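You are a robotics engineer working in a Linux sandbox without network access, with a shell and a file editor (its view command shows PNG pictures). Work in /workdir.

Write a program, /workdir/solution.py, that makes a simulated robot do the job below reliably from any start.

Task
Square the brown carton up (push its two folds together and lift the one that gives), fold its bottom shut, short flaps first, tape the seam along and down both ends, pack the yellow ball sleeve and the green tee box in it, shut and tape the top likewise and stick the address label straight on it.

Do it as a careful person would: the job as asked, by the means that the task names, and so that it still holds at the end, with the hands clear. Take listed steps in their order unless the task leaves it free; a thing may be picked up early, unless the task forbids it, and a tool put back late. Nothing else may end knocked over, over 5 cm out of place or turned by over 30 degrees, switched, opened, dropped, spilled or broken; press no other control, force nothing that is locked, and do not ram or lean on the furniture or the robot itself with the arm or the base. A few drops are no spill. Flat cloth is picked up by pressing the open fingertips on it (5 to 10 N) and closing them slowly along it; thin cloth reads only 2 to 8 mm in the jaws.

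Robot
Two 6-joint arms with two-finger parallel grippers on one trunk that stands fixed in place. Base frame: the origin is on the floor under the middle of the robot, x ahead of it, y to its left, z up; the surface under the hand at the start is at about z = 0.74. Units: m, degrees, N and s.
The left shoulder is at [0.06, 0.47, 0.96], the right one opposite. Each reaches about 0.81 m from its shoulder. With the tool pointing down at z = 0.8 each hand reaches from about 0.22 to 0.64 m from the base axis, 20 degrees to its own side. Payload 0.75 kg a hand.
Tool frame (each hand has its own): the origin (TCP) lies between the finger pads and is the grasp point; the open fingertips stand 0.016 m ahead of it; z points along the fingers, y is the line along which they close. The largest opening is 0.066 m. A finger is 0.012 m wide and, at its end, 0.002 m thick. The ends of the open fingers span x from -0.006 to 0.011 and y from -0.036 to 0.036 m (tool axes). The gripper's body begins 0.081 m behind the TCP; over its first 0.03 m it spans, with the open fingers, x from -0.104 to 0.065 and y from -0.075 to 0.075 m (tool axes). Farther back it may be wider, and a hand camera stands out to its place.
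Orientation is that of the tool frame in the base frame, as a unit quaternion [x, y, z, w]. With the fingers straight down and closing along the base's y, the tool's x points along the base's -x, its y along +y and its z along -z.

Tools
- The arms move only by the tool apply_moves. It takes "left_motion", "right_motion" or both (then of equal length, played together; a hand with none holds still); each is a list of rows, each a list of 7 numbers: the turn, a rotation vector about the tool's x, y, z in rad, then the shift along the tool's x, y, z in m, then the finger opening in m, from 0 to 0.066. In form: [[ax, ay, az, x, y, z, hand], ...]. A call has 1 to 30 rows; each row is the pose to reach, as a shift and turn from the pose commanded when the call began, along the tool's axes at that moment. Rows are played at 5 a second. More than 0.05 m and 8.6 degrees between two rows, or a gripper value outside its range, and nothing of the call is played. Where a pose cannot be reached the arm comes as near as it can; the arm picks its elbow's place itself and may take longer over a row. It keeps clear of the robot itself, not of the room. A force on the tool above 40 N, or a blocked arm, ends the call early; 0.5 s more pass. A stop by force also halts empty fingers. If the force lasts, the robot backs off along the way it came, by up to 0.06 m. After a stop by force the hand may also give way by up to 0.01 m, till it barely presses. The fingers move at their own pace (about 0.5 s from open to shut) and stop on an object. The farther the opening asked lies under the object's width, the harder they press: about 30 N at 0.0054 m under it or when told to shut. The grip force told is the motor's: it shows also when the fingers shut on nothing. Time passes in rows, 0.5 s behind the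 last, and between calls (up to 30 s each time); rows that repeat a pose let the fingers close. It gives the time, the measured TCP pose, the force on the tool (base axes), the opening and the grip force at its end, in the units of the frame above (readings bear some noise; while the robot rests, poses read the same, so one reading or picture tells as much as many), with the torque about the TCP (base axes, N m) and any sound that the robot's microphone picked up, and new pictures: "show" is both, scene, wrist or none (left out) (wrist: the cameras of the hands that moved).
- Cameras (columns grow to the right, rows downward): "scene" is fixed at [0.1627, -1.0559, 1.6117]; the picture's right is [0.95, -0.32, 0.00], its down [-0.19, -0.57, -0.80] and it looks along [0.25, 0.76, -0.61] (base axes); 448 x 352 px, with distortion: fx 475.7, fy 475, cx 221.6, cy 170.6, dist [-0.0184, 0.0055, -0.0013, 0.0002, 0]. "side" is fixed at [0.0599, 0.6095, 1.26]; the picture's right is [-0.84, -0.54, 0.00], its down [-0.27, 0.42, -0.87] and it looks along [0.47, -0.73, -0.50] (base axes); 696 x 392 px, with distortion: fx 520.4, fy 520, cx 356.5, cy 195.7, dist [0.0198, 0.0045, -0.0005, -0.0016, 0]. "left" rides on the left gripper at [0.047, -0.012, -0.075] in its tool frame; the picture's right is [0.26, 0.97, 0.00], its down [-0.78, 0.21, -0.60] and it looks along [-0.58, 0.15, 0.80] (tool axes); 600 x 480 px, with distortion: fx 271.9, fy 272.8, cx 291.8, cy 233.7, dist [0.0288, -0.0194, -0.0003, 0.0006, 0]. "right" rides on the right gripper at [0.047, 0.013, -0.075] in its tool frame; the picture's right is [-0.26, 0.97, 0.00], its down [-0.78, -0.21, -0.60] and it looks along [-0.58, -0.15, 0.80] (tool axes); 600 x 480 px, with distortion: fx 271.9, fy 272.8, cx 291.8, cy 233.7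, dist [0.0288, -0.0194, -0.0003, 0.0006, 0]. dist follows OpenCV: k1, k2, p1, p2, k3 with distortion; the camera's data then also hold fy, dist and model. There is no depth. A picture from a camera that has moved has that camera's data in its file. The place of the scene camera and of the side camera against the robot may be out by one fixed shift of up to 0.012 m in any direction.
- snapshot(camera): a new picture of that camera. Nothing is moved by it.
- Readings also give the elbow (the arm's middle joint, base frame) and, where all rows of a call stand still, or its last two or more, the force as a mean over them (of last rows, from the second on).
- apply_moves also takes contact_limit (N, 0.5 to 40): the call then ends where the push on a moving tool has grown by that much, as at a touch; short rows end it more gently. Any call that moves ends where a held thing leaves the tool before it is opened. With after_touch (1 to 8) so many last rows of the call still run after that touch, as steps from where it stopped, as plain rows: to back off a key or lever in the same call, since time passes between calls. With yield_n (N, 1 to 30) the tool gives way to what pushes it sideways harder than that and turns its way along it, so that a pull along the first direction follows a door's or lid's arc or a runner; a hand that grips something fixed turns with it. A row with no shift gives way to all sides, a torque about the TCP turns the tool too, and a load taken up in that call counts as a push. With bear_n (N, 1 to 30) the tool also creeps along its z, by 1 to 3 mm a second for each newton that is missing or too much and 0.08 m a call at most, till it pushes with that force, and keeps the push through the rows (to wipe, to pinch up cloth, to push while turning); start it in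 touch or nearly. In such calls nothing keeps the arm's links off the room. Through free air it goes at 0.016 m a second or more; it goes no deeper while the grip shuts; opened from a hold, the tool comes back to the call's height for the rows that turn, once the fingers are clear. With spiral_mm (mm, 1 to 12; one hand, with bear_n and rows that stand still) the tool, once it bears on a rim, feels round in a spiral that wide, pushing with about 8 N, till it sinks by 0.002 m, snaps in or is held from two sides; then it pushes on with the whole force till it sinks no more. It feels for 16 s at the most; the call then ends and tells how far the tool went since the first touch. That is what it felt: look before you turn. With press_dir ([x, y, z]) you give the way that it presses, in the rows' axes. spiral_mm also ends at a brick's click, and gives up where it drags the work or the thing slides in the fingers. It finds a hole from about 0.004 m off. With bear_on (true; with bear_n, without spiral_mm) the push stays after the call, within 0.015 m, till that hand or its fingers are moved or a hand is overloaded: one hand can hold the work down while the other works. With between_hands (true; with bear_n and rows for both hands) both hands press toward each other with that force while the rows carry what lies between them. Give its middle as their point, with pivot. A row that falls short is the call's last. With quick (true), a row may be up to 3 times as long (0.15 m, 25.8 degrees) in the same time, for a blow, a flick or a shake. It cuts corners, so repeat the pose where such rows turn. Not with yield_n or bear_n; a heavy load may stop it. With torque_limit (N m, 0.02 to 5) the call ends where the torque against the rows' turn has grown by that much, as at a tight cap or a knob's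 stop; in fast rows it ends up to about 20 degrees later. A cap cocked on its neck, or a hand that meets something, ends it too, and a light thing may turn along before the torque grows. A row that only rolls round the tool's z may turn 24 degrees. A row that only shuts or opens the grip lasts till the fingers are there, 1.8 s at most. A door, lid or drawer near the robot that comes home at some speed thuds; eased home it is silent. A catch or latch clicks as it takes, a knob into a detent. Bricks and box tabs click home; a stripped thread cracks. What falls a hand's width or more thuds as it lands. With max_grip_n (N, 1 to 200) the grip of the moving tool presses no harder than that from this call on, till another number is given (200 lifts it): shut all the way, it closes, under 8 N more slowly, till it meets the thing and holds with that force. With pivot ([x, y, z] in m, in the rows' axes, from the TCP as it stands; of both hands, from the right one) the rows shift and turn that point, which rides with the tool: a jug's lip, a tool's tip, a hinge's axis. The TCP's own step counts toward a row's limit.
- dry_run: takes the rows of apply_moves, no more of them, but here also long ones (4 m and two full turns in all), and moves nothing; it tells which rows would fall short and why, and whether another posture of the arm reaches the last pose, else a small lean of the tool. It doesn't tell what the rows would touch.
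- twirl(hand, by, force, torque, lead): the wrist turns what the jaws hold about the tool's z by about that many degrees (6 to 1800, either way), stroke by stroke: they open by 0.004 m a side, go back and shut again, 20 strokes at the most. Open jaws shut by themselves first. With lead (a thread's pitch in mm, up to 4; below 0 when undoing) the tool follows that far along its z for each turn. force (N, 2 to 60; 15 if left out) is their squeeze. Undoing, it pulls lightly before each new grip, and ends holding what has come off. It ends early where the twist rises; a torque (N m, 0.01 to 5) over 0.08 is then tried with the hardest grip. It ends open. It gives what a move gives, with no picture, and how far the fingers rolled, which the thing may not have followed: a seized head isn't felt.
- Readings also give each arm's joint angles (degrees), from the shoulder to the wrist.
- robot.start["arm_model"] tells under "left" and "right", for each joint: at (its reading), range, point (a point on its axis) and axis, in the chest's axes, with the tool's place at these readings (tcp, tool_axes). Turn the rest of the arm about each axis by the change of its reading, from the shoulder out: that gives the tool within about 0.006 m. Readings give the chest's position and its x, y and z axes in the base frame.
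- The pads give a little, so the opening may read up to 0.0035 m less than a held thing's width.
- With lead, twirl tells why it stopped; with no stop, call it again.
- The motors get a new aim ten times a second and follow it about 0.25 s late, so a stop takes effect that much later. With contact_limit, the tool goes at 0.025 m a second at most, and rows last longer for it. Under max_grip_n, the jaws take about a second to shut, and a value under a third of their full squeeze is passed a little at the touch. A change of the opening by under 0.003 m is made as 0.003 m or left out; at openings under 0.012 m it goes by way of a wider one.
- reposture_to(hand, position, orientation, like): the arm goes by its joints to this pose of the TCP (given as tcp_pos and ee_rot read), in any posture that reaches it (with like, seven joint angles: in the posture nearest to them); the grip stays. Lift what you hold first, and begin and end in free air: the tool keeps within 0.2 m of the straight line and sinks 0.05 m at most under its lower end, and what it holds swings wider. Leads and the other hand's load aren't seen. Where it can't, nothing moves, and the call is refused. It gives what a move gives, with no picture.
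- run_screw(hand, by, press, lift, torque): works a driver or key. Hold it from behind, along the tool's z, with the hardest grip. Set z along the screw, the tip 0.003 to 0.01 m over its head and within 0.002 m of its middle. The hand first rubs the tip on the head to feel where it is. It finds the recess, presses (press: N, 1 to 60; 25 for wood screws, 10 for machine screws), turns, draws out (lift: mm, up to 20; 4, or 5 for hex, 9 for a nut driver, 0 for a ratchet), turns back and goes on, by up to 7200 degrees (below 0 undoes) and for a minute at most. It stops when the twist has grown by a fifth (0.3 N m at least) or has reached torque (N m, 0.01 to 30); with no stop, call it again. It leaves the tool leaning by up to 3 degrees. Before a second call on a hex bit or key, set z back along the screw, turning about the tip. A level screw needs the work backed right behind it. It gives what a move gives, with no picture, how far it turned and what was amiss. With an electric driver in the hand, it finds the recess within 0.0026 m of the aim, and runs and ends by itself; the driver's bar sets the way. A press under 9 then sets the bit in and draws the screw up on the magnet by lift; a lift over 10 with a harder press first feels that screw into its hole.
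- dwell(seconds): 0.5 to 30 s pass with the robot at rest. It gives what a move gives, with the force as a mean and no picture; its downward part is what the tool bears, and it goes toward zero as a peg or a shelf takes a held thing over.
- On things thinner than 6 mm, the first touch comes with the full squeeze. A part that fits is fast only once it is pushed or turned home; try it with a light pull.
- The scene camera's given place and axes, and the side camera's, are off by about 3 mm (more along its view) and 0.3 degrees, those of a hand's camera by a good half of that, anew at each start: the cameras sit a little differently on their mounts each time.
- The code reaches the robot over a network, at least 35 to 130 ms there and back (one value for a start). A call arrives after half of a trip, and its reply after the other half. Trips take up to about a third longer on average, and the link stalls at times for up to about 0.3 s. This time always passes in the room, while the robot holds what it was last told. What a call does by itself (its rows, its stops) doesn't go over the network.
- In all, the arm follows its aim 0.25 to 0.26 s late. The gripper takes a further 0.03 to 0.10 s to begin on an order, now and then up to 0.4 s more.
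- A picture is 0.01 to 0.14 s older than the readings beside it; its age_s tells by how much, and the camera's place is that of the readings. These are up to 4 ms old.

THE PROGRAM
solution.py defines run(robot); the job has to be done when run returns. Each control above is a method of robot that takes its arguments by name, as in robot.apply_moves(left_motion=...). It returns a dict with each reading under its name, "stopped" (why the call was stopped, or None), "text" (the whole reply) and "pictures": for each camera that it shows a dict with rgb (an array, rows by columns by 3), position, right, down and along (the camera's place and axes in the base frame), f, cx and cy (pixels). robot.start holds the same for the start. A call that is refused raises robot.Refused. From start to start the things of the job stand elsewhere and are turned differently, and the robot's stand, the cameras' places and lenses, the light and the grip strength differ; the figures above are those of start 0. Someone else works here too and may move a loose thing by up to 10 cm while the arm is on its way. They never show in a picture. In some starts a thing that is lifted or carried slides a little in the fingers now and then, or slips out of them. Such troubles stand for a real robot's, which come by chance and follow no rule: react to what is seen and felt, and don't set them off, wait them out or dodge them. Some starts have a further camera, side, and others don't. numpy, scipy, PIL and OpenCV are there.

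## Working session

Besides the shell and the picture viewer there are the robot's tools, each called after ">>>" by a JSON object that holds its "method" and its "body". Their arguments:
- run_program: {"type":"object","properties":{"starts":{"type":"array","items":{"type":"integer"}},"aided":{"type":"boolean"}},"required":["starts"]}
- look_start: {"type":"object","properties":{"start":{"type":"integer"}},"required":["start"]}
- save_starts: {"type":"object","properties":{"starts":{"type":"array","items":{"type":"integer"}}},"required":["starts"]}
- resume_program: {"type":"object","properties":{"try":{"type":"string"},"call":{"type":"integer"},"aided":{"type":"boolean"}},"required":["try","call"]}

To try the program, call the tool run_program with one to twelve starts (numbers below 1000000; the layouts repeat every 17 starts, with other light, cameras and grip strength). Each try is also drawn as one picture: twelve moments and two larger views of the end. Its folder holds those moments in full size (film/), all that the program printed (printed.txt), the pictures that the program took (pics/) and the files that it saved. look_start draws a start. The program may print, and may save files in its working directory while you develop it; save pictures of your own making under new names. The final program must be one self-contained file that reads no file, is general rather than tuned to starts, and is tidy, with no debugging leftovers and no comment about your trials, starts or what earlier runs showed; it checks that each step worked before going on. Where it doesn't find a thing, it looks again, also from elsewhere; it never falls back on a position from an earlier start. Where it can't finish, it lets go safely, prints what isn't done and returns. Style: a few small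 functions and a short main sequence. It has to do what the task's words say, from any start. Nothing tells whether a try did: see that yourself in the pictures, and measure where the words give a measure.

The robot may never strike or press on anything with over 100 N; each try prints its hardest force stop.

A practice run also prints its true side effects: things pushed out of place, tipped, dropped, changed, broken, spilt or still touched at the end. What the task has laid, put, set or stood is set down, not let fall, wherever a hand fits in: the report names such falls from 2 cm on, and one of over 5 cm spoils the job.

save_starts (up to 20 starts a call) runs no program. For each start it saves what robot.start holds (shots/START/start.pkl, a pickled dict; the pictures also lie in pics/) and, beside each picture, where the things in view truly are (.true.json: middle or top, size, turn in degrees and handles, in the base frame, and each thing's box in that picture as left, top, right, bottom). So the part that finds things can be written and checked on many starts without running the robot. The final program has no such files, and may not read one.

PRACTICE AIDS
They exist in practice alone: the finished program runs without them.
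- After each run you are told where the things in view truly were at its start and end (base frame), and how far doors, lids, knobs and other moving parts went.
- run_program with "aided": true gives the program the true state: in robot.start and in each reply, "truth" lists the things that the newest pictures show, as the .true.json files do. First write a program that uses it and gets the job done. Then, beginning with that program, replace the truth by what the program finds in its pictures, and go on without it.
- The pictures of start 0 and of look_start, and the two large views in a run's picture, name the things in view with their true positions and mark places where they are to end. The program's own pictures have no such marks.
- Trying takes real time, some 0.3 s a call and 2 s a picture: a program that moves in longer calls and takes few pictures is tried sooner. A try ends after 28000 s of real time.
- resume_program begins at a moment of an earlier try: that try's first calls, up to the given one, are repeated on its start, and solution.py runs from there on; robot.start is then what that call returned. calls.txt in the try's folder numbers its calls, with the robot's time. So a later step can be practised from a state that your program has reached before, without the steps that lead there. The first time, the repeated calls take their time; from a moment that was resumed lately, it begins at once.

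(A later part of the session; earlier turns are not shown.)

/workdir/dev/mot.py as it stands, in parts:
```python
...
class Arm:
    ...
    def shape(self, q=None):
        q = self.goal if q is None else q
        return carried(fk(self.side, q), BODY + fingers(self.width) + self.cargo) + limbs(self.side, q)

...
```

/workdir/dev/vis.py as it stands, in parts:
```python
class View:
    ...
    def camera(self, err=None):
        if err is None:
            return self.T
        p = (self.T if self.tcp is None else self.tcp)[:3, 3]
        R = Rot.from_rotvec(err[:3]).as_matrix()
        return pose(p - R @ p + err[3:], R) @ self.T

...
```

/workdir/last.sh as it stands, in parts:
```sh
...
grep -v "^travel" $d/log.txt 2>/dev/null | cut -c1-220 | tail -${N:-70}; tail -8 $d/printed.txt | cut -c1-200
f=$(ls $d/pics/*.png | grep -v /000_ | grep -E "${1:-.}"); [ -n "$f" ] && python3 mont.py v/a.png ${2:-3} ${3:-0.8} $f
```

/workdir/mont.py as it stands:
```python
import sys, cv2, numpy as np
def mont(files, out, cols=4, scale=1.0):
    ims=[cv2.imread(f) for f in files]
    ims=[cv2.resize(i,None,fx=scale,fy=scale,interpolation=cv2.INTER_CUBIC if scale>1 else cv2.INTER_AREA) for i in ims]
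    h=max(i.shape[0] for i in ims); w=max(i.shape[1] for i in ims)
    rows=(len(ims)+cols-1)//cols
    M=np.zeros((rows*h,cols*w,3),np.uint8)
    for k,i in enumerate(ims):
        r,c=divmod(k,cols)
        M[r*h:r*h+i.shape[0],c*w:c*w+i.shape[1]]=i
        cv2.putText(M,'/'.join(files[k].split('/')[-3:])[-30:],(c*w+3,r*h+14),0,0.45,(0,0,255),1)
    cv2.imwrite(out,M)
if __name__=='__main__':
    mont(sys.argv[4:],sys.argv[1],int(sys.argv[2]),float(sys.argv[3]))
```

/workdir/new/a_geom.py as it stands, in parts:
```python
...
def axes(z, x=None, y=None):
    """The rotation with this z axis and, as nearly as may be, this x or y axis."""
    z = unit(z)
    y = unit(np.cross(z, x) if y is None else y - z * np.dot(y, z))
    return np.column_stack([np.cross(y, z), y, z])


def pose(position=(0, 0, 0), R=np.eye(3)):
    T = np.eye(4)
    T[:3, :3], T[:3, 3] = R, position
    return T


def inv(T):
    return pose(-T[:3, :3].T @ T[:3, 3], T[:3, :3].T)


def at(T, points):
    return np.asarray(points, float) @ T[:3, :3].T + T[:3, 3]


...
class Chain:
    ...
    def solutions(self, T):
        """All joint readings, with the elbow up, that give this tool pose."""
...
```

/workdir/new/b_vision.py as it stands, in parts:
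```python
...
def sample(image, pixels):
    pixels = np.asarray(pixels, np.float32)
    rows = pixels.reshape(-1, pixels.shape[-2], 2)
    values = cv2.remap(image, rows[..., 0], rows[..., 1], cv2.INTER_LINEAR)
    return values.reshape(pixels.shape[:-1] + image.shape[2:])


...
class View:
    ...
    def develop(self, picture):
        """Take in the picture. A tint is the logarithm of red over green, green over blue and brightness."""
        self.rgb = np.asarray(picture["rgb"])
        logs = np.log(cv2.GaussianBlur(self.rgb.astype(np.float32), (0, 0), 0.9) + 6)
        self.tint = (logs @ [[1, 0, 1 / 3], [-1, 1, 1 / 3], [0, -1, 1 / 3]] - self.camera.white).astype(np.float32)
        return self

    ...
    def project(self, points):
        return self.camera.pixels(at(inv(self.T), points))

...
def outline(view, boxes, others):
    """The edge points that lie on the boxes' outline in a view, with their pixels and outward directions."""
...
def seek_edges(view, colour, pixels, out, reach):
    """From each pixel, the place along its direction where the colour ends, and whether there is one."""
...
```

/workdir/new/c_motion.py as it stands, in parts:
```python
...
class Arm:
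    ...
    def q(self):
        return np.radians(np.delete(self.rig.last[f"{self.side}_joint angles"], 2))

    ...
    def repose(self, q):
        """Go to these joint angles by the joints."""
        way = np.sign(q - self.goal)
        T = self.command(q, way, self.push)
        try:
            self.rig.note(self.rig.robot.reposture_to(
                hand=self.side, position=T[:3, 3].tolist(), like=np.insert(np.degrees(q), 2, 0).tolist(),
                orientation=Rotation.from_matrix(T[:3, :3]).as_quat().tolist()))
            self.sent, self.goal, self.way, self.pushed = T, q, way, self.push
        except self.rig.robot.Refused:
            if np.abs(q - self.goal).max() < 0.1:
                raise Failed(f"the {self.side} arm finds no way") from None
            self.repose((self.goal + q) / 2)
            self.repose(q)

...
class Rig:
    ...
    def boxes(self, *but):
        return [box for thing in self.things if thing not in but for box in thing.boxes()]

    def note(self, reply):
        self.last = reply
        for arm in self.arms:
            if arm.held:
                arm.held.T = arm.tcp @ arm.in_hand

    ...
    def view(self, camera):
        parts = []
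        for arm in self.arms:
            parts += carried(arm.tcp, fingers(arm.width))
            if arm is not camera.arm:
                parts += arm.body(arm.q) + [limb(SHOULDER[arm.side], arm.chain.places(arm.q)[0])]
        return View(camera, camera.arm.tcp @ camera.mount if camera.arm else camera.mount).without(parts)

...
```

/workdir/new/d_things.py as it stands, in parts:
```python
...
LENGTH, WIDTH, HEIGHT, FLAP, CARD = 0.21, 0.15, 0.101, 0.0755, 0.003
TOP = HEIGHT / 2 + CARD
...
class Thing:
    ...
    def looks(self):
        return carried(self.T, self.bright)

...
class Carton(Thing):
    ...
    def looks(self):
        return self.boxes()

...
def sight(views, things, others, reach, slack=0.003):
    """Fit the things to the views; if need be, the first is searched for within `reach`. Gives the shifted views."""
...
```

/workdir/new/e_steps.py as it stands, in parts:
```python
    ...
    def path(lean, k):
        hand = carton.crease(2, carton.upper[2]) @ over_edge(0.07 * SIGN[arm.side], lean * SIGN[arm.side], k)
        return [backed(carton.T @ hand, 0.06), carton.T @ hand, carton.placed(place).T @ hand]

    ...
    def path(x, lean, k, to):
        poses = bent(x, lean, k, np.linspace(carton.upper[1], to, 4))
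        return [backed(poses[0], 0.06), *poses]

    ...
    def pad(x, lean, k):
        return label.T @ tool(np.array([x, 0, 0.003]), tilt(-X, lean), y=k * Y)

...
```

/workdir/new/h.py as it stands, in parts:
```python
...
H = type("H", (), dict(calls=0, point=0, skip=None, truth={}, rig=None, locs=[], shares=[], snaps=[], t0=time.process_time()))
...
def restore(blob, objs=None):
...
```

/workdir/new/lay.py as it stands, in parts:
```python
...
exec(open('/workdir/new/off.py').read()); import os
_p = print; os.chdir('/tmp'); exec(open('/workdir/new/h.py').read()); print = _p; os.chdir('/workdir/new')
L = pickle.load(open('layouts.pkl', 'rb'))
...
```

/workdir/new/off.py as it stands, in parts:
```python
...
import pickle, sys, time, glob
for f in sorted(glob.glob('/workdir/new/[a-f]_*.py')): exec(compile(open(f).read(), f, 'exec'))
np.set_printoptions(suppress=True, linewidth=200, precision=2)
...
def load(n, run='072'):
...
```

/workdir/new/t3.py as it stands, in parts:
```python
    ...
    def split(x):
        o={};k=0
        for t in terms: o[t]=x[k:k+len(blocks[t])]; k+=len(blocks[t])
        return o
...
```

>>> {"method": "run_program", "body": {"starts": [13], "aided": true}}

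```text
start 13: the program ran to its end; ended at 981 s after 811 calls; force stops 0; side effects: mail carton back bottom is still touched; mail carton front bottom is still touched; picture: runs/077_start13/film.png
truly, at the start (base frame, m): brown carton middle [0.48, -0.225, 0.742], turned -90.0 degrees; yellow ball sleeve middle [0.494, 0.112, 0.763], turned -171.0 degrees; brown carton inside top [0.435, -0.225, 0.818], turned -90.0 degrees; green tee box middle [0.455, -0.009, 0.755], turned 73.0 degrees; address label middle [0.601, 0.03, 0.815], turned -90.0 degrees; brown carton back bottom flap middle [0.391, -0.375, 0.751], turned to 0.0 degrees (shut 90.0, open 0.0); brown carton front bottom flap middle [0.391, -0.225, 0.742], turned to 0.0 degrees (shut 90.0, open 0.0); brown carton left bottom flap middle [0.395, -0.195, 0.748], turned to 0.0 degrees (shut 90.0, open 0.0); brown carton right bottom flap middle [0.395, -0.405, 0.744], turned to -0.0 degrees (shut 90.0, open 0.0); brown carton back wall middle [0.48, -0.375, 0.751], turned to 178.0 degrees (shut 90.0, open 0.0); brown carton left wall middle [0.48, -0.195, 0.748], turned to 2.0 degrees (shut 90.0, open 0.0); brown carton right wall middle [0.48, -0.405, 0.744], turned to 2.0 degrees (shut 90.0, open 0.0); brown carton back top flap middle [0.569, -0.375, 0.751], turned to 0.0 degrees (shut 90.0, open 0.0); brown carton left top flap middle [0.565, -0.195, 0.748], turned to 0.0 degrees (shut 90.0, open 0.0); brown carton front top flap middle [0.569, -0.225, 0.742], turned to 0.0 degrees (shut 90.0, open 0.0); brown carton right top flap middle [0.565, -0.405, 0.744], turned to -0.0 degrees (shut 90.0, open 0.0)
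truly, at the end (base frame, m): brown carton middle [0.33, -0.036, 0.866], turned -88.0 degrees; yellow ball sleeve middle [0.574, 0.251, 0.763], turned -179.0 degrees; brown carton inside top [0.406, -0.034, 0.911], turned -88.0 degrees; green tee box middle [0.541, 0.163, 0.755], turned 180.0 degrees; address label middle [0.602, 0.035, 0.815], turned -92.0 degrees; brown carton left bottom flap middle [0.404, 0.035, 0.914], turned to 89.5 degrees (shut 90.0, open 0.0); brown carton left wall middle [0.403, 0.073, 0.866], turned to 90.0 degrees (shut 90.0, open 0.0); brown carton back bottom flap middle [0.445, -0.032, 0.92], turned to 86.4 degrees (shut 90.0, open 0.0); brown carton front bottom flap middle [0.368, -0.035, 0.919], turned to 86.5 degrees (shut 90.0, open 0.0); brown carton back wall middle [0.483, -0.031, 0.866], turned to 90.0 degrees (shut 90.0, open 0.0); brown carton right bottom flap middle [0.408, -0.102, 0.914], turned to 89.5 degrees (shut 90.0, open 0.0); brown carton left top flap middle [0.403, 0.073, 0.782], turned to 0.1 degrees (shut 90.0, open 0.0); brown carton back top flap middle [0.483, -0.031, 0.778], turned to 0.3 degrees (shut 90.0, open 0.0); brown carton front top flap middle [0.33, -0.036, 0.778], turned to 0.5 degrees (shut 90.0, open 0.0); brown carton right wall middle [0.41, -0.14, 0.866], turned to 90.0 degrees (shut 90.0, open 0.0); brown carton right top flap middle [0.41, -0.14, 0.782], turned to 0.1 degrees (shut 90.0, open 0.0)
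truly, parts that move: brown carton back bottom flap turns from 90 (shut) to 0 (open) degrees: 0 at the start, -2.2 to 90.3 on the way, 86.4 at the end; brown carton front bottom flap turns from 90 (shut) to 0 (open) degrees: 0 at the start, -1.5 to 90.3 on the way, 86.5 at the end; brown carton left bottom flap turns from 90 (shut) to 0 (open) degrees: 0 at the start, -1.8 to 98.3 on the way, 89.5 at the end; brown carton right bottom flap turns from 90 (shut) to 0 (open) degrees: -0 at the start, -0.4 to 160.9 on the way, 89.5 at the end; brown carton back wall turns from 90 (shut) to 0 (open) degrees: 178 at the start, 45.6 to 178 on the way, 90 at the end; brown carton left wall turns from 90 (shut) to 0 (open) degrees: 2 at the start, 2 to 134.4 on the way, 90 at the end; brown carton right wall turns from 90 (shut) to 0 (open) degrees: 2 at the start, 2 to 134.4 on the way, 90 at the end; brown carton back top flap turns from 90 (shut) to 0 (open) degrees: 0 at the start, -0.7 to 0.6 on the way, 0.3 at the end
```

```bash
cd /workdir; cut -c1-210 runs/077_start13/log.txt | head -120
```

```text
edges 0.306 0.348 clutter ['[754 -473 743 965 -79 1024]'] [0.08, 0.95, 0.16, 0.93, 0.15, 0.92, 0.08, 0.99, 0.18, 0.99, 0.09, 0.98, 0.04, 0.95, 0.05, 0.83]
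   carton [484 -302 746] 90 err [4 -2 -0] -0 w  2 
   ball sleeve [500 112 763] -171 err [6 0 0] -0 tilt 0
   tee box [460 -9 755] -107 err [5 -0 0] 0 tilt 0
   label feeder [605 29 815] -0 err [4 -1 0] -0 tilt 0
   tape gun [527 -627 769] 10 err [3 -1 0] 0 tilt 0
== 1 clear the bench #108 t=150 cpu=35
== 2 park ball sleeve #109 t=169 cpu=53
  #113 see park/pick ball sleeve 1.0 le si d=1 [-0 0 1] [0 0 0] [500 112] -172  err [6 -0 0] -1 tilt 0
  l park/pick cost 0.17 [0.0, 15.0, 180.0, 0.02] [ 43  44  66 -12  64  53]
  #116 grasp l park/pick w=45.0 f=14
  l park/put_down cost 0.04 [] [25 36 69 -6 63 24]
  #126 see clear_bench/park ball sleeve 1.0 le si d=2 [-0 0 1] [0 0 0] [581 251] -179  err [7 0 0] -0 tilt 0
== 3 park tee box #127 t=192 cpu=57
  #135 see park/pick tee box 1.0 sc ri le si d=2 [-1 1 1] [1 -1 0] [461 -10] -108  err [6 -1 0] -1 tilt 0
  l park/pick cost 1.44 [0.0, 30.0, 0.0, 0.02] [ 40  57  48  31  67 -81]
  #138 grasp l park/pick w=48.6 f=13
  l park/put_down cost 0.11 [] [ 38  35  79 -26  47  50]
  #150 see clear_bench/park tee box 1.0 le si d=4 [0 0 1] [0 0 0] [548 163] -0  err [7 -0 0] -0 tilt 0
places [410 -40] [410 30] [420 -95] 90 [581 251] -179 [548 163] -0
== 4 square carton #153 t=224 cpu=61
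  #160 see slide/drag carton 0.97 sc ri le si d=1 [0 -1 -1] [1 -0 0] [484 -302] 90 sk 2 [0 0 0 0] err [4 -2 -0] -0 w  2  2 b   0  -0   0   0 t   0  -0   0   0
  r slide/drag cost 0.04 [0, 0, 0, 45] [ 23  30  94  -2  56 -21]
  #162 press r slide/drag [0 0 1] [-5. -2. 18.]
  #169 see slide/drag carton 0.99 sc ri le si d=20 [-0 0 -0] [0 -0 -1] [466 -216] 91 sk 2 [0 0 0 0] err [5 -2 -0] 0 w  2  2 b   0  -0   0   0 t   0  -0   0   0
  #176 see slide/drag carton 0.97 sc ri le si d=1 [0 1 -0] [0 -1 -1] [466 -216] 91 sk 2 [0 0 0 0] err [4 -2 -0] 0 w  2  2 b   0  -0   0   0 t   0  -0   0   0
  r slide/drag cost 0.01 [0, 0, 0, 45] [ 33  33  87  -2  59 -11]
  #178 press r slide/drag [0 0 -1] [-3. -3. 14.]
  #185 see slide/drag carton 0.98 sc ri le si d=97 [-0 -2 -1] [1 2 0] [449 -194] 84 sk 2 [0 0 0 0] err [4 -1 -0] -0 w  2  2 b   0  -0   0   0 t  -0  -0   0   0
  #192 see slide/drag carton 0.98 sc ri le si d=2 [0 1 -1] [1 -1 -2] [449 -196] 84 sk 2 [0 0 0 0] err [4 -2 -0] -0 w  2  2 b   0  -0   0   0 t  -0  -0   0   0
  r slide/drag cost 0.02 [0, 0, 0, 45] [37 33 88 -2 59 -7]
  #194 press r slide/drag [0 0 -0] [-4. -2. 15.]
  #201 see slide/drag carton 0.68 0.98 sc ri le si d=101 [1 -2 -1] [-0 2 -0] [429 -175] 76 sk 2 [0 0 0 0] err [5 -1 -0] -1 w  2  2 b   0  -0   0   0 t  -0  -0   0   0
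  #208 see slide/drag carton 0.96 sc ri le si d=0 [-1 -2 -1] [1 1 -1] [429 -174] 76 sk 2 [0 0 0 0] err [5 -0 -0] -1 w  2  2 b   0  -0   0   0 t  -0  -0   0   0
  r slide/drag cost 0.02 [0, 0, 0, 45] [40 32 89 -2 59 -4]
  #210 press r slide/drag [0 0 0] [-3. -4. 14.]
  #217 see slide/drag carton 0.79 0.93 sc ri le si d=81 [-0 -0 -0] [0 -0 -1] [411 -151] 68 sk 2 [0 0 0 0] err [4 -1 -0] -1 w  2  2 b   0  -0   0   0 t  -0  -0   0   0
  #224 see slide/drag carton 0.92 sc ri le si d=1 [-0 -1 -1] [0 0 -2] [410 -150] 68 sk 2 [0 0 0 0] err [4 -0 -0] -1 w  2  2 b   0  -0   0   0 t  -0  -0   0   0
  r slide/drag cost 0.02 [0, 0, 0, 45] [44 33 88 -2 59  0]
  #226 press r slide/drag [0 0 -0] [-4. -5. 12.]
  #233 see slide/drag carton 0.91 sc ri le si d=58 [1 -0 -0] [1 1 0] [400 -132] 63 sk 2 [0 0 0 0] err [4 -0 -0] -0 w  2  2 b   0  -0   0   0 t  -1  -0   0   0
  #240 see slide/drag carton 0.89 sc ri le si d=0 [-0 -1 -1] [1 1 -1] [400 -132] 63 sk 2 [0 0 0 0] err [4 0 -0] -0 w  2  2 b   0  -0   0   0 t  -1  -0   0   0
  r slide/drag cost 0.01 [0, 0, 0, 45] [46 33 87 -2 59  2]
  #242 press r slide/drag [0 0 0] [-5. -6. 14.]
  #249 see slide/drag carton 0.88 sc ri le si d=46 [0 -0 -1] [0 0 -1] [395 -120] 59 sk 2 [0 0 0 0] err [5 0 -0] -1 w  2  2 b   0  -0   0   0 t  -1  -0   0   0
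  #258 see slide/drag carton 0.9 sc ri le si d=1 [-1 0 0] [0 0 0] [395 -120] 59 sk 2 [0 0 0 0] err [5 0 -0] -1 w  2  2 b   0  -0   0   0 t  -1  -0   0   0
  l slide/drag cost 1.46 [0.14, 0.08, 0.0, 45.0] [51 47 61  1 75 92]
  #265 see slide/drag carton 0.85 sc ri si d=1 [0 0 0] [0 -1 -1] [395 -120] 59 sk 2 [0 0 0 0] err [5 1 -0] -1 w  2  2 b   0  -0   0   0 t  -1  -0   0   0
  r slide/drag cost 0.06 [-0.14, 0.03, 0.0, 45.0] [ 47  13 122  -2  45   4]
  #268 press l slide/drag [0 0 -2] [-2.  4. 13.]
  #269 press r slide/drag [0 0 -0] [-1.  0. 11.]
  #276 see slide/drag carton 0.15 0.93 sc ri si d=141 [0 0 0] [0 1 1] [397 -126] 62 sk 2 [0 0 0 0] err [4 -1 -0] -0 w  2  2 b   0  -0  -0   0 t   0  -0   0   0
  #283 see slide/drag carton 0.9 sc ri le si d=0 [1 1 -1] [-0 0 -0] [396 -126] 62 sk 2 [0 0 0 0] err [4 -1 -0] -0 w  2  2 b   0  -0  -0   0 t   0  -0   0   0
  l slide/drag cost 0.05 [0.14, 0.08, 12.0, -45.0] [53 39 77 -1 54  5]
  #290 see slide/drag carton 0.86 sc ri le si d=1 [-0 -0 -0] [1 2 -1] [396 -127] 62 sk 2 [0 0 0 0] err [4 -2 -0] -0 w  2  2 b   0  -0  -0   0 t   0  -0   0   0
  r slide/drag cost 0.03 [-0.14, -0.03, 0.0, 45.0] [ 36  16 118  -2  46  -8]
  #292 press l slide/drag [0 0 -1] [-3.  5. 11.]
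  #293 press r slide/drag [0 0 -0] [-2. -2. 13.]
  #301 see slide/drag carton 0.95 sc ri le si d=71 [0 2 -1] [-1 -2 2] [407 -115] 77 sk 2 [0 0 0 0] err [5 -0 -0] 0 w  2  2 b   1  -0  -1   0 t   0   0   0   0
Beginning a step anew, as the carton does not slide into place.
  #313 see  carton 0.93 sc ri le si d=2 [0 -2 -0] [0 2 -2] [406 -116] 77 sk 2 [0 0 0 0] err [4 -1 -0] 0 w  2  2 b   1  -0  -1   0 t   0   0   0   0
  #320 see slide/drag carton 0.95 sc ri le si d=2 [0 1 -2] [-0 -0 0] [406 -117] 77 sk 2 [0 0 0 0] err [4 -2 -0] 0 w  2  2 b   1  -0  -1   0 t   0   -   0   0
  l slide/drag cost 0.03 [0.14, 0.08, 0.0, -45.0] [54 42 70  1 70  5]
  #327 see slide/drag carton 0.93 sc ri le si d=0 [-0 -0 -0] [1 1 -0] [406 -117] 77 sk 2 [0 0 0 0] err [4 -2 -0] 0 w  2  2 b   1  -0  -1   0 t   0   0   0   0
  r slide/drag cost 0.05 [-0.14, -0.03, 0.0, 45.0] [ 32  22 108  -2  50 -11]
  #330 press l slide/drag [0 0 -3] [-1.  3. 13.]
  #331 press r slide/drag [0 0 1] [-3. -2. 18.]
  #339 see slide/drag carton 0.96 sc ri le si d=3 [0 0 1] [-1 0 -1] [420 -98] 90 sk 2 [0 0 0 0] err [5 -2 -0] -0 w  2  2 b   0  -0  -0   0 t   0   0   0   0
  #348 see square/push_folds carton 0.97 sc ri le si d=1 [-1 -1 1] [0 1 -0] [420 -97] 90 sk 2 [0 0 0 0] err [5 -1 -0] 0 w  2  2 b   0  -0  -0   0 t   0   0   0   0
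  l square/push_folds cost 0.15 [] [  31   35  102 -108  -37  -29]
  #356 see square/push_folds carton 0.98 sc ri le si d=1 [-1 -1 0] [0 2 0] [420 -98] 90 sk 2 [0 0 0 0] err [5 -2 -0] -0 w  2  2 b   0  -0  -0   0 t   0   0   0   0
  r square/push_folds cost 0.15 [] [   8   23  119   53   47 -123]
  #359 press l square/push_folds [0 0 3] [-0.  0. -0.]
  #360 press r square/push_folds [0 0 1] [-10.  -5.  15.]
  #383 see square/overbend carton 0.91 sc ri le si d=16 [-1 -2 -3] [0 2 -0] [426 -29] 89 sk 94 [0 0 0 0] err [5 0 -0] -0 w 94 94 b   0  -0   0   0 t   0   0   0   0
  #389 see square/overbend carton 0.91 sc ri le si d=1 [0 -1 -2] [0 -0 -0] [426 -29] 89 sk 94 [0 0 0 0] err [5 1 -0] -0 w 94 94 b   0  -0   0   0 t   0   0   0   0
  l square/overbend cost 0.06 [] [ 40  28  74  32  61 -68]
  #392 press l square/overbend [0 0 4] [-3.  2.  7.]
  #395 press r square/overbend [0 0 2] [ 0. -1. 11.]
  #409 see square carton 0.96 sc ri le si d=7 [0 0 -0] [-1 -1 -1] [425 -51] 89 sk 79 [0 0 0 0] err [5 1 -0] 0 w 79 79 b   0  -0   0   0 t   0   0   0   0
== 5 stand_up carton #410 t=490 cpu=87
  #420 see stand_up carton 0.93 sc ri le si d=2 [-0 -1 -1] [0 1 -0] [425 -51] 89 sk 79 [0 0 0 0] err [4 -0 -0] -0 w 79 79 b   0  -0   0   0 t   0   0   0   0
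  r stand_up cost 0.23 [-20, 1] [  88   22  129 -104   66   67]
  #423 grasp r stand_up w=6.1 f=20
== 6 shut its bottom #427 t=512 cpu=88
== 7 shut_right carton #428 t=514 cpu=89
  #437 see shut_right/crease_short carton 0.93 sc ri le si d=6 [1 1 0] [-0 0 -0] [410 -42] 90 sk 77 [ 0 -1  1  0] err [5 1 0] -0 w 77 77 b   0  -0   0   0 t   0   0   1   0
  r shut_right/crease_short cost -1.20 [0.035, -30.0, 1.0, 36.0] [ 55  13  85 -31  71  74]
  #440 grasp r shut_right/crease_short w=2.5 f=20
  #451 see shut_right/hold carton 0.93 sc le si d=8 [1 -0 -2] [0 0 0] [411 -38] 90 sk 78 [ 1 12  0 -1] err [5 1 0] -0 w 78 78 b   0  10   0  -2 t   0   0   1   0
  l shut_right/hold cost 0.09 [30, 1] [ 45   9  90  25  64 -57]
  #454 grasp l shut_right/hold w=2.5 f=20
  #465 see shut_right/push_short carton 0.96 sc ri le si d=3 [-1 -1 0] [0 1 0] [411 -39] 90 sk 78 [ 0 11 -1 -2] err [5 1 0] 0 w 78 78 b  -0  10  -0  -1 t   0   0   1   0
  r shut_right/push_short cost 0.16 [15, 15, 1] [  35   11   91   19   77 -139]
  r shut_right/pinch_short cost 0.21 [0.04, 20.0, -1.0] [ 49  24  72 -20  74  64]
== 8 shut_left carton #481 t=584 cpu=92
  #490 see shut_left/hold carton 0.9 sc ri le si d=23 [0 1 -1] [-0 0 -0] [411 -31] 90 sk 87 [ 0 90 -1 -2] err [5 0 0] -0 w 87 87 b  -0  99  -1  -1 t   0   0   1  -1
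  #496 see shut_left/hold carton 0.86 sc ri le si d=2 [0 -0 -0] [0 1 -1] [411 -30] 90 sk 87 [ 0 90 -1 -2] err [5 0 0] -0 w 87 87 b  -0  99  -1  -1 t   0   0   1  -1
  r shut_left/hold cost 0.05 [30, -1] [ 43   0 101  22  59 -55]
  #499 grasp r shut_left/hold w=2.5 f=20
  #511 see shut_left/push_short carton 0.92 sc ri le si d=8 [0 -0 1] [0 0 0] [406 -35] 91 sk 88 [ 0 90 -1 -3] err [4 2 -1] -0 w 87 87 b  -1  84  -0  -1 t   0   0   0   0
  l shut_left/push_short cost 0.13 [0, 15, -1] [  43   16   85   13   73 -147]
  #525 see shut_left/bend_long carton 0.88 sc ri le si d=10 [-0 -1 -0] [1 1 -2] [410 -41] 90 sk 87 [95 90 -2 -3] err [5 -0 0] -0 w 87 87 b  96  84  -0  -1 t   0   0   2   0
  r shut_left/bend_long cost 0.15 [90, -1] [ 11  32 101  95  82  51]
  #528 grasp r shut_left/bend_long w=2.5 f=20
== 9 shut_long carton #535 t=646 cpu=97
  #541 see shut_long/bend_long carton 0.83 sc ri le si d=6 [1 -1 1] [1 1 -1] [407 -40] 90 sk 88 [95 90 -1 32] err [4 0 0] -0 w 88 88 b  82  88  -0  32 t   0   0   2   1
  r shut_long/bend_long cost 0.14 [90, 1] [ 17  13 137 102  81  29]
  #544 grasp r shut_long/bend_long w=2.5 f=20
  #553 see shut_long/on_flaps carton 0.84 sc ri le si d=13 [1 -1 2] [1 1 2] [413 -36] 90 sk 92 [95 90 58 27] err [3 1 -1] -0 w 92 92 b  87  89  59  26 t   0   0   1  -0
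  l shut_long/on_flaps cost -0.35 [45, -1] [ 37  25  72  42  61 -71]
  #560 press l shut_long/press_flaps [0 0 8] [ 0. -2.  7.]
== 10 tape its bottom #561 t=676 cpu=99
== 11 tape_strip tape gun #562 t=677 cpu=99
  #571 see tape_strip/take_gun tape gun 0.79 0.82 0.82 0.81 ri le si d=3 [0 0 0] [0 -0 -1] [528 -629] 10  err [4 -3 0] -0 tilt 0
  r tape_strip/take_gun cost -0.68 [34] [-33  21 118  56  26 -92]
  #574 grasp r tape_strip/take_gun w=21.8 f=20
  r tape_strip/roll_up cost 0.18 [] [  52   -9   99  -47   60 -115]
  #582 see tape_strip/roll_up carton 0.79 0.79 0.79 0.72 sc le si d=7 [-1 -1 -3] [0 0 0] [409 -35] 91 sk 90 [90 90 90 90] err [4 2 0] -0 w 90 90 b  89  89  86  85 t   0   -   2  -1 err [4 -2 -0] dir -2 -0 grip 
  #592 see tape_strip/roll_along carton 0.77 0.77 0.77 0.77 sc ri le si d=3 [1 0 0] [-0 -0 0] [410 -34] 91 sk 90 [90 90 90 90] err [5 1 0] 0 w 90 90 b  89  89  85  84 t   0   -   1   0 err [3 -2 1] dir -1 -1 gr
```

```bash
cd /workdir && cut -c1-280 runs/077_start13/log.txt | sed -n '119,200p' | sed 's/ t  .\{14\}//' | head -40
```

```text
  #582 see tape_strip/roll_up carton 0.79 0.79 0.79 0.72 sc le si d=7 [-1 -1 -3] [0 0 0] [409 -35] 91 sk 90 [90 90 90 90] err [4 2 0] -0 w 90 90 b  89  89  86  85 err [4 -2 -0] dir -2 -0 grip [-56 -16 -1] [ 0.64 -0.03 -0.77]
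  #592 see tape_strip/roll_along carton 0.77 0.77 0.77 0.77 sc ri le si d=3 [1 0 0] [-0 -0 0] [410 -34] 91 sk 90 [90 90 90 90] err [5 1 0] 0 w 90 90 b  89  89  85  84 err [3 -2 1] dir -1 -1 grip [-60 -16 -2] [ 0.62 -0.03 -0.79]
  #595 press r tape_strip/roll_along [0 0 2] [-2. -4.  2.]
  #597 move/play heard: snap
  #601 see tape_strip/roll_along carton 0.79 0.8 0.79 0.8 sc le si d=1 [-0 0 0] [0 0 0] [410 -34] 91 sk 91 [90 90 90 90] err [5 1 0] -1 w 90 90 b  90  90  86  87 err [4 -3 -1] dir -2 -0 grip [-62 -17 -2] [ 0.62 -0.03 -0.79]
  r tape_strip/put_down cost 0.19 [] [-33  14 116  44  31 -77]
  #614 shows tape/tape_strip 0.78
  #619 shows tape/tape_strip 0.06
Beginning a step anew, as the tape has gaps.
  #626 see tape tape gun 0.83 ri le si d=4 [0 0 0] [0 -0 -1] [531 -630] 9  
  #633 see tape_strip/take_gun tape gun 0.8 ri le si d=2 [0 0 0] [0 -0 -1] [531 -629] 9  err [4 -2 0] -0 tilt 0
  r tape_strip/take_gun cost -0.69 [34] [-33  21 117  55  26 -90]
  #636 grasp r tape_strip/take_gun w=21.8 f=20
  r tape_strip/roll_up cost 0.18 [] [  52   -9   99  -47   59 -115]
  #644 see tape_strip/roll_up carton 0.74 0.74 0.46 0.75 sc le si d=1 [-1 -1 -0] [0 0 0] [410 -34] 91 sk 90 [90 90 90 90] err [4 2 0] -1 w 90 90 b  90  90  86  87 err [3 -2 0] dir -1 -1 grip [-58 -17 -1] [ 0.63 -0.02 -0.78]
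  #654 see tape_strip/roll_along carton 0.78 0.77 0.78 0.78 sc ri le si d=2 [1 0 0] [-0 -1 0] [411 -34] 91 sk 90 [90 90 90 90] err [4 0 0] -1 w 90 90 b  90  90  86  87 err [3 -2 1] dir -2 -1 grip [-62 -16 -2] [ 0.62 -0.03 -0.78]
  #657 press r tape_strip/roll_along [0 0 2] [-0. -1. -3.]
  #659 move/play heard: snap
  #663 see tape_strip/roll_along carton 0.78 0.78 0.77 0.78 sc le si d=1 [0 0 0] [0 0 0] [411 -33] 91 sk 90 [90 90 90 90] err [5 1 0] -1 w 90 90 b  90  90  86  87 err [4 -3 -1] dir -3 -1 grip [-63 -17 -2] [ 0.62 -0.03 -0.78]
  r tape_strip/put_down cost 0.19 [] [-32  14 116  43  31 -75]
  #676 shows tape/tape_strip 0.78
  #681 shows tape/tape_strip 0.00
Beginning a step anew, as the tape has gaps.
  #688 see tape tape gun 0.8 ri le si d=5 [0 0 0] [0 0 -1] [535 -630] 8  
  #695 see tape_strip/take_gun tape gun 0.76 0.76 0.76 0.76 ri le si d=3 [0 0 0] [-0 -0 -2] [535 -629] 8  err [5 -3 0] -1 tilt 0
  r tape_strip/take_gun cost -0.69 [34] [-32  21 117  55  25 -88]
  #698 grasp r tape_strip/take_gun w=21.8 f=20
  #700 REFUSED reposture_to it found no way there; nothing moved
  r tape_strip/roll_up cost 0.18 [] [  52   -8   99  -47   59 -116]
  #708 see tape_strip/roll_up carton 0.76 0.71 0.7 0.76 sc le si d=1 [-0 -0 -0] [0 0 0] [410 -33] 91 sk 90 [90 90 90 90] err [5 1 0] -1 w 90 90 b  90  90  86  87 err [3 -2 0] dir -1 -1 grip [-56 -17 -3] [ 0.63 -0.02 -0.78]
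  #718 see tape_strip/roll_along carton 0.79 0.79 0.79 0.79 sc ri le si d=1 [0 0 0] [0 -0 0] [411 -33] 91 sk 90 [90 90 90 90] err [4 1 0] -1 w 90 90 b  90  90  86  86 err [3 -2 1] dir 0 -1 grip [-60 -18 -2] [ 0.63 -0.02 -0.77]
  #721 press r tape_strip/roll_along [0 0 4] [-1. -4.  0.]
  #723 move/play heard: snap
  #727 see tape_strip/roll_along carton 0.78 0.78 0.78 0.78 sc le si d=0 [0 0 -0] [0 0 0] [411 -33] 91 sk 90 [90 90 90 90] err [4 1 0] -1 w 90 90 b  90  90  86  86 err [4 -4 -1] dir -1 0 grip [-61 -19 -3] [ 0.63 -0.03 -0.77]
  r tape_strip/put_down cost 0.19 [] [-32  15 116  43  30 -74]
  #739 shows tape/tape_strip 0.78
  #744 shows tape/tape_strip 0.00
Beginning a step anew, as the tape has gaps.
  #751 see tape tape gun 0.81 ri le si d=4 [0 0 0] [-0 -0 -1] [538 -629] 8  
  #758 see tape_strip/take_gun tape gun 0.77 0.77 0.77 0.77 ri le si d=3 [0 0 0] [-0 -0 -2] [538 -627] 7  err [5 -3 0] -1 tilt 0
```

```bash
cd /workdir && ls runs/077_start13/pics | grep png | tail -42 | tr '\n' ' '; grep -n "rip" runs/077_start13/calls.txt | head -3; sed -n '583,600p' runs/077_start13/calls.txt | cut -c1-160
```

```text
745_right.png 746_left.png 747_side.png 754_scene.png 755_left.png 756_side.png 765_scene.png 766_right.png 767_left.png 768_side.png 770_scene.png 771_right.png 772_left.png 773_side.png 778_right.png 779_left.png 780_side.png 785_right.png 786_left.png 787_side.png 796_scene.png 797_left.png 798_side.png 805_scene.png 806_right.png 807_left.png 808_side.png 815_scene.png 816_left.png 817_side.png 827_scene.png 828_right.png 829_left.png 830_side.png 832_scene.png 833_right.png 834_left.png 835_side.png 836_scene.png 837_right.png 838_left.png 839_side.png 583 703.3 s apply_moves
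584 704.9 s apply_moves
585 705.7 s apply_moves
586 709.8 s apply_moves
587 712.0 s apply_moves
588 713.0 s dwell
589 713.1 s snapshot
590 713.1 s snapshot
591 713.2 s snapshot
592 713.3 s snapshot
593 719.9 s apply_moves
594 720.9 s apply_moves
595 721.8 s apply_moves
596 725.6 s apply_moves
597 728.5 s apply_moves
598 729.6 s dwell
599 729.6 s snapshot
600 729.7 s snapshot
```

```bash
cd /workdir && p=runs/077_start13/pics; ls $p | grep png | awk -F_ '$1>=600 && $1<=645' | tr '\n' ' '; python3 mont.py v/a.png 3 0.85 $(ls $p/*.png | awk -F'[/_]' '$5>=626 && $5<=645' | head -9)
```

```text
608_scene.png 609_left.png 610_side.png 617_scene.png 618_right.png 619_left.png 620_side.png 627_scene.png 628_left.png 629_side.png 639_scene.png 640_right.png 641_left.png 642_side.png 644_scene.png 645_right.png 
```

View /workdir/v/a.png

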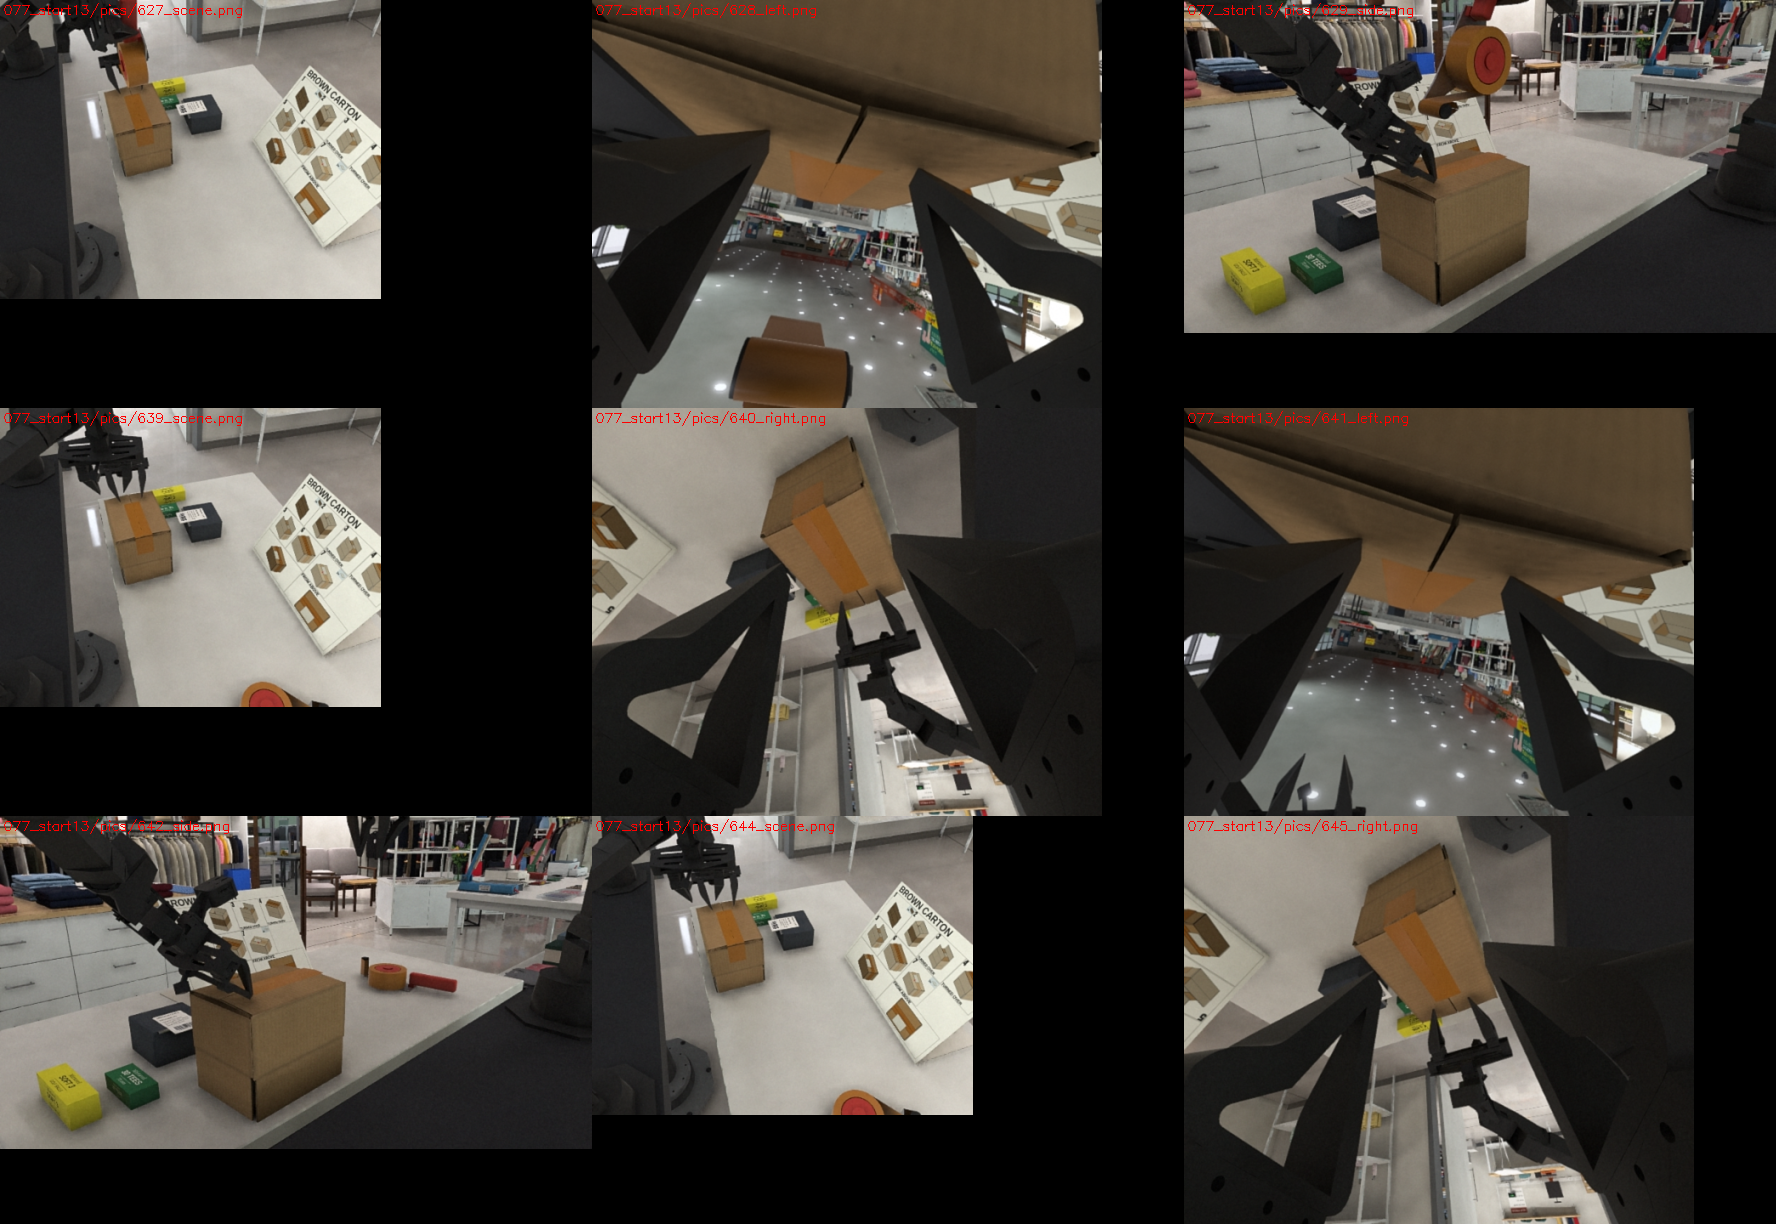

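```bash
cd /workdir/new && cat off.py | head -30; cat > rp.py <<'EOF'
"""Replay helpers: loc(run, call) gives the rig before that locate and its views."""
import glob, pickle, os, json, builtins
os.makedirs('/tmp/rp', exist_ok=True); os.chdir('/tmp/rp')
for f in sorted(glob.glob('/workdir/new/[a-f]_*.py')) + ['/workdir/new/h.py']: exec(compile(open(f).read(), f, 'exec'))
print = builtins.print
def rundir(run): return glob.glob(f'/workdir/runs/{run}*')[0]
def pic_of(d, call):
    """The picture that call number `call` returned."""
    calls = [l.split() for l in open(d + '/calls.txt')]; snaps = [int(c[0]) for c in calls if c[-1] == 'snapshot']
    fs = sorted([f for f in glob.glob(d + '/pics/*.png') if '/000_' not in f], key=lambda f: int(os.path.basename(f).split('_')[0]))
    return fs[snaps.index(call) - len(snaps)]
def loc(run, call):
    d = rundir(run); c, snaps, blob, truth, last = next(l for l in pickle.load(open(d + '/locs.pkl', 'rb')) if l[0] == call)
    objs, (things, k) = restore(blob); rig = objs['rig']; rig.note(last); H.truth, H.calls, H.rig = truth, c, rig
    return rig, [shot(rig, pic_of(d, s)) for s in snaps], things, k
def shot(rig, f):
    cam = next(c for c in rig.cameras if f.endswith('_' + c.name + '.png'))
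    if cam.arm:
        j = json.load(open(f[:-3] + 'json')); T = pose(j['position'], axes(j['along'], x=j['right'])) @ inv(cam.mount)
        q = min(cam.arm.nominal.solutions(T), key=lambda q: np.abs(q - cam.arm.q).sum(), default=cam.arm.q)
        if np.abs(q - cam.arm.q).max() > 0.1: rig.last = dict(rig.last, **{cam.name + '_joint angles': np.insert(np.degrees(q), 2, 0)})
    return rig.view(cam).develop({'rgb': cv2.imread(f)[..., ::-1].copy()})
def draw(views, things, others=(), out='/workdir/v/a.png', scale=1.0, cols=2):
    ims = []
    for v in views:
        im = v.rgb.copy(); im[v.free == 0] //= 2
        for t in things:
            hiding = list(others) + [b for o in things if o is not t for b in o.boxes()]
            owner, local, px, out_ = outline(v, t.looks(), hiding)
            if len(owner):
                found, clear = seek_edges(v, t.colour, px, out_, 3); good = clear & (np.abs(((found - px) * out_).sum(1)) < 2.5)
                for p, g in zip(px, good): cv2.circle(im, tuple(np.int32(p)), 1, (0, 255, 0) if g else (255, 0, 255), -1)
        im = cv2.resize(im, None, fx=scale, fy=scale); pad = np.zeros((int(480 * scale), int(700 * scale), 3), np.uint8); pad[:im.shape[0], :im.shape[1]] = im; ims.append(pad)
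    ims += [0 * ims[0]] * (-len(ims) % cols)
    cv2.imwrite(out, np.vstack([np.hstack(ims[k:k + cols]) for k in range(0, len(ims), cols)])[..., ::-1])
EOF
cat > /tmp/e3.py <<'EOF'
exec(open('/workdir/new/rp.py').read())
rig, views, things, k = loc('077', 601); c = rig.carton; d = rundir('077')
views = [shot(rig, f'{d}/pics/{n}.png') for n in ('639_scene', '640_right', '641_left', '642_side')]
views = sight(views, [c], [], (0.05, 0.05, 0.2))
for v in views:
    print(v.camera.name)
    for name, f, us in (('top', lambda u, y: [u, y, TOP], np.arange(-0.1, 0.07, 0.02)), ('wall', lambda u, y: [-LENGTH / 2 - CARD, y, TOP - u], np.arange(0.005, 0.07, 0.008))):
        g = lambda y: sample(v.tint, v.project(at(c.T, [f(u, y) for u in us])))
        tape, card = (g(0.01) + g(-0.01)) / 2, (g(0.045) + g(-0.045)) / 2
        for j in range(3): print('  ', name, 'rgb'[j], 'card %.2f' % card[:, j].mean(), (tape - card)[:, j].round(2))
EOF
python3 /tmp/e3.py
```

```text
"""Offline helpers: load the code base, replay survey pickles."""
import pickle, sys, time, glob
for f in sorted(glob.glob('/workdir/new/[a-f]_*.py')): exec(compile(open(f).read(), f, 'exec'))
np.set_printoptions(suppress=True, linewidth=200, precision=2)
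class Rob: pass
def load(n, run='072'):
    tr, out = pickle.load(open(f'/workdir/runs/{run}_start{n}/cal.pkl','rb'))
    k = 14 if run == '071' else 22
    rob = Rob(); rob.start = dict(out[k][2], pictures={c: p for c, p, s, t in out[k:]})
    rig = Rig(rob); shots = []; truth = {}
    for c, p, s, t in out:
        rig.last = s; cam = next(x for x in rig.cameras if x.name == c)
        shots.append((rig.view(cam).develop(p), cam.arm.q if cam.arm else None))
        truth.update({x['name']: x for x in t})
    return rig, shots, truth
def draw(view, things, scale=1.0, mask=True):
    im = view.rgb.copy()
    if mask: im[view.free == 0] = (im[view.free == 0] * 0.6 + [0, 0, 90]).astype(np.uint8)
    for t in things:
        o, l, px, out = outline(view, t.looks(), [])
        for p in px: cv2.circle(im, tuple(np.round(p).astype(int)), 1, (255, 0, 255), -1)
    return cv2.resize(im, None, fx=scale, fy=scale, interpolation=cv2.INTER_AREA if scale < 1 else cv2.INTER_CUBIC)
def sheet(ims, cols=4, out='/workdir/v/a.png'):
    h = max(i.shape[0] for i in ims); w = max(i.shape[1] for i in ims)
    M = np.zeros(((len(ims) + cols - 1) // cols * h, cols * w, 3), np.uint8)
    for k, i in enumerate(ims): M[k // cols * h:k // cols * h + i.shape[0], k % cols * w:k % cols * w + i.shape[1]] = i
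    cv2.imwrite(out, M[..., ::-1])
scene
   top r card 0.21 [0.18 0.21 0.21 0.22 0.21 0.21 0.22 0.21 0.1 ]
   top g card 0.29 [0.39 0.51 0.51 0.54 0.54 0.55 0.54 0.53 0.2 ]
   top b card -0.53 [-0.09 -0.27 -0.28 -0.29 -0.26 -0.26 -0.26 -0.24 -0.02]
   wall r card 0.19 [0.16 0.18 0.18 0.18 0.17 0.18 0.18 0.11 0.02]
   wall g card 0.31 [0.27 0.32 0.31 0.31 0.31 0.31 0.3  0.15 0.02]
   wall b card -0.69 [-0.04 -0.16 -0.16 -0.16 -0.16 -0.16 -0.14 -0.06  0.01]
right
   top r card 0.21 [0.21 0.18 0.19 0.19 0.2  0.21 0.22 0.21 0.07]
   top g card 0.30 [0.39 0.33 0.31 0.36 0.42 0.46 0.51 0.56 0.11]
   top b card -0.52 [-0.21 -0.18 -0.18 -0.2  -0.21 -0.22 -0.24 -0.26  0.  ]
   wall r card 0.19 [0.1  0.13 0.13 0.13 0.13 0.13 0.13 0.11 0.04]
   wall g card 0.31 [0.1  0.15 0.13 0.12 0.11 0.1  0.1  0.08 0.03]
   wall b card -0.73 [ 0.   -0.01 -0.02 -0.01  0.01  0.01  0.01  0.03 -0.01]
left
   top r card 0.19 [0.19 0.16 0.14 0.15 0.16 0.17 0.22 0.18 0.  ]
   top g card 0.26 [0.25 0.17 0.19 0.19 0.2  0.24 0.33 0.31 0.01]
   top b card -0.75 [-0.07 -0.06 -0.08 -0.07 -0.06  0.23  0.38  0.39  0.34]
   wall r card 0.25 [ 0.15  0.15  0.08  0.08  0.07  0.07 -0.01 -0.01 -0.  ]
   wall g card 0.35 [ 0.17  0.18  0.11  0.09  0.11  0.1  -0.    0.01 -0.  ]
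   wall b card -0.64 [-0.07 -0.05 -0.07 -0.06 -0.05 -0.06  0.01  0.02  0.02]
side
   top r card 0.19 [ 0.12  0.13  0.12  0.12  0.13  0.16  0.16  0.04 -0.  ]
   top g card 0.26 [ 0.16  0.14  0.13  0.15  0.17  0.19  0.2   0.08 -0.  ]
   top b card -0.67 [-0.03 -0.03 -0.   -0.03 -0.01  0.02  0.68 -0.47 -0.36]
   wall r card 0.20 [ 0.06 -0.03 -0.04 -0.    0.02 -0.01 -0.03 -0.03 -0.  ]
   wall g card 0.31 [ 0.1  -0.01 -0.06 -0.02 -0.01 -0.02 -0.02 -0.01  0.  ]
   wall b card -0.49 [-0.04  0.01  0.09  0.03 -0.01 -0.01 -0.03  0.01  0.05]
```

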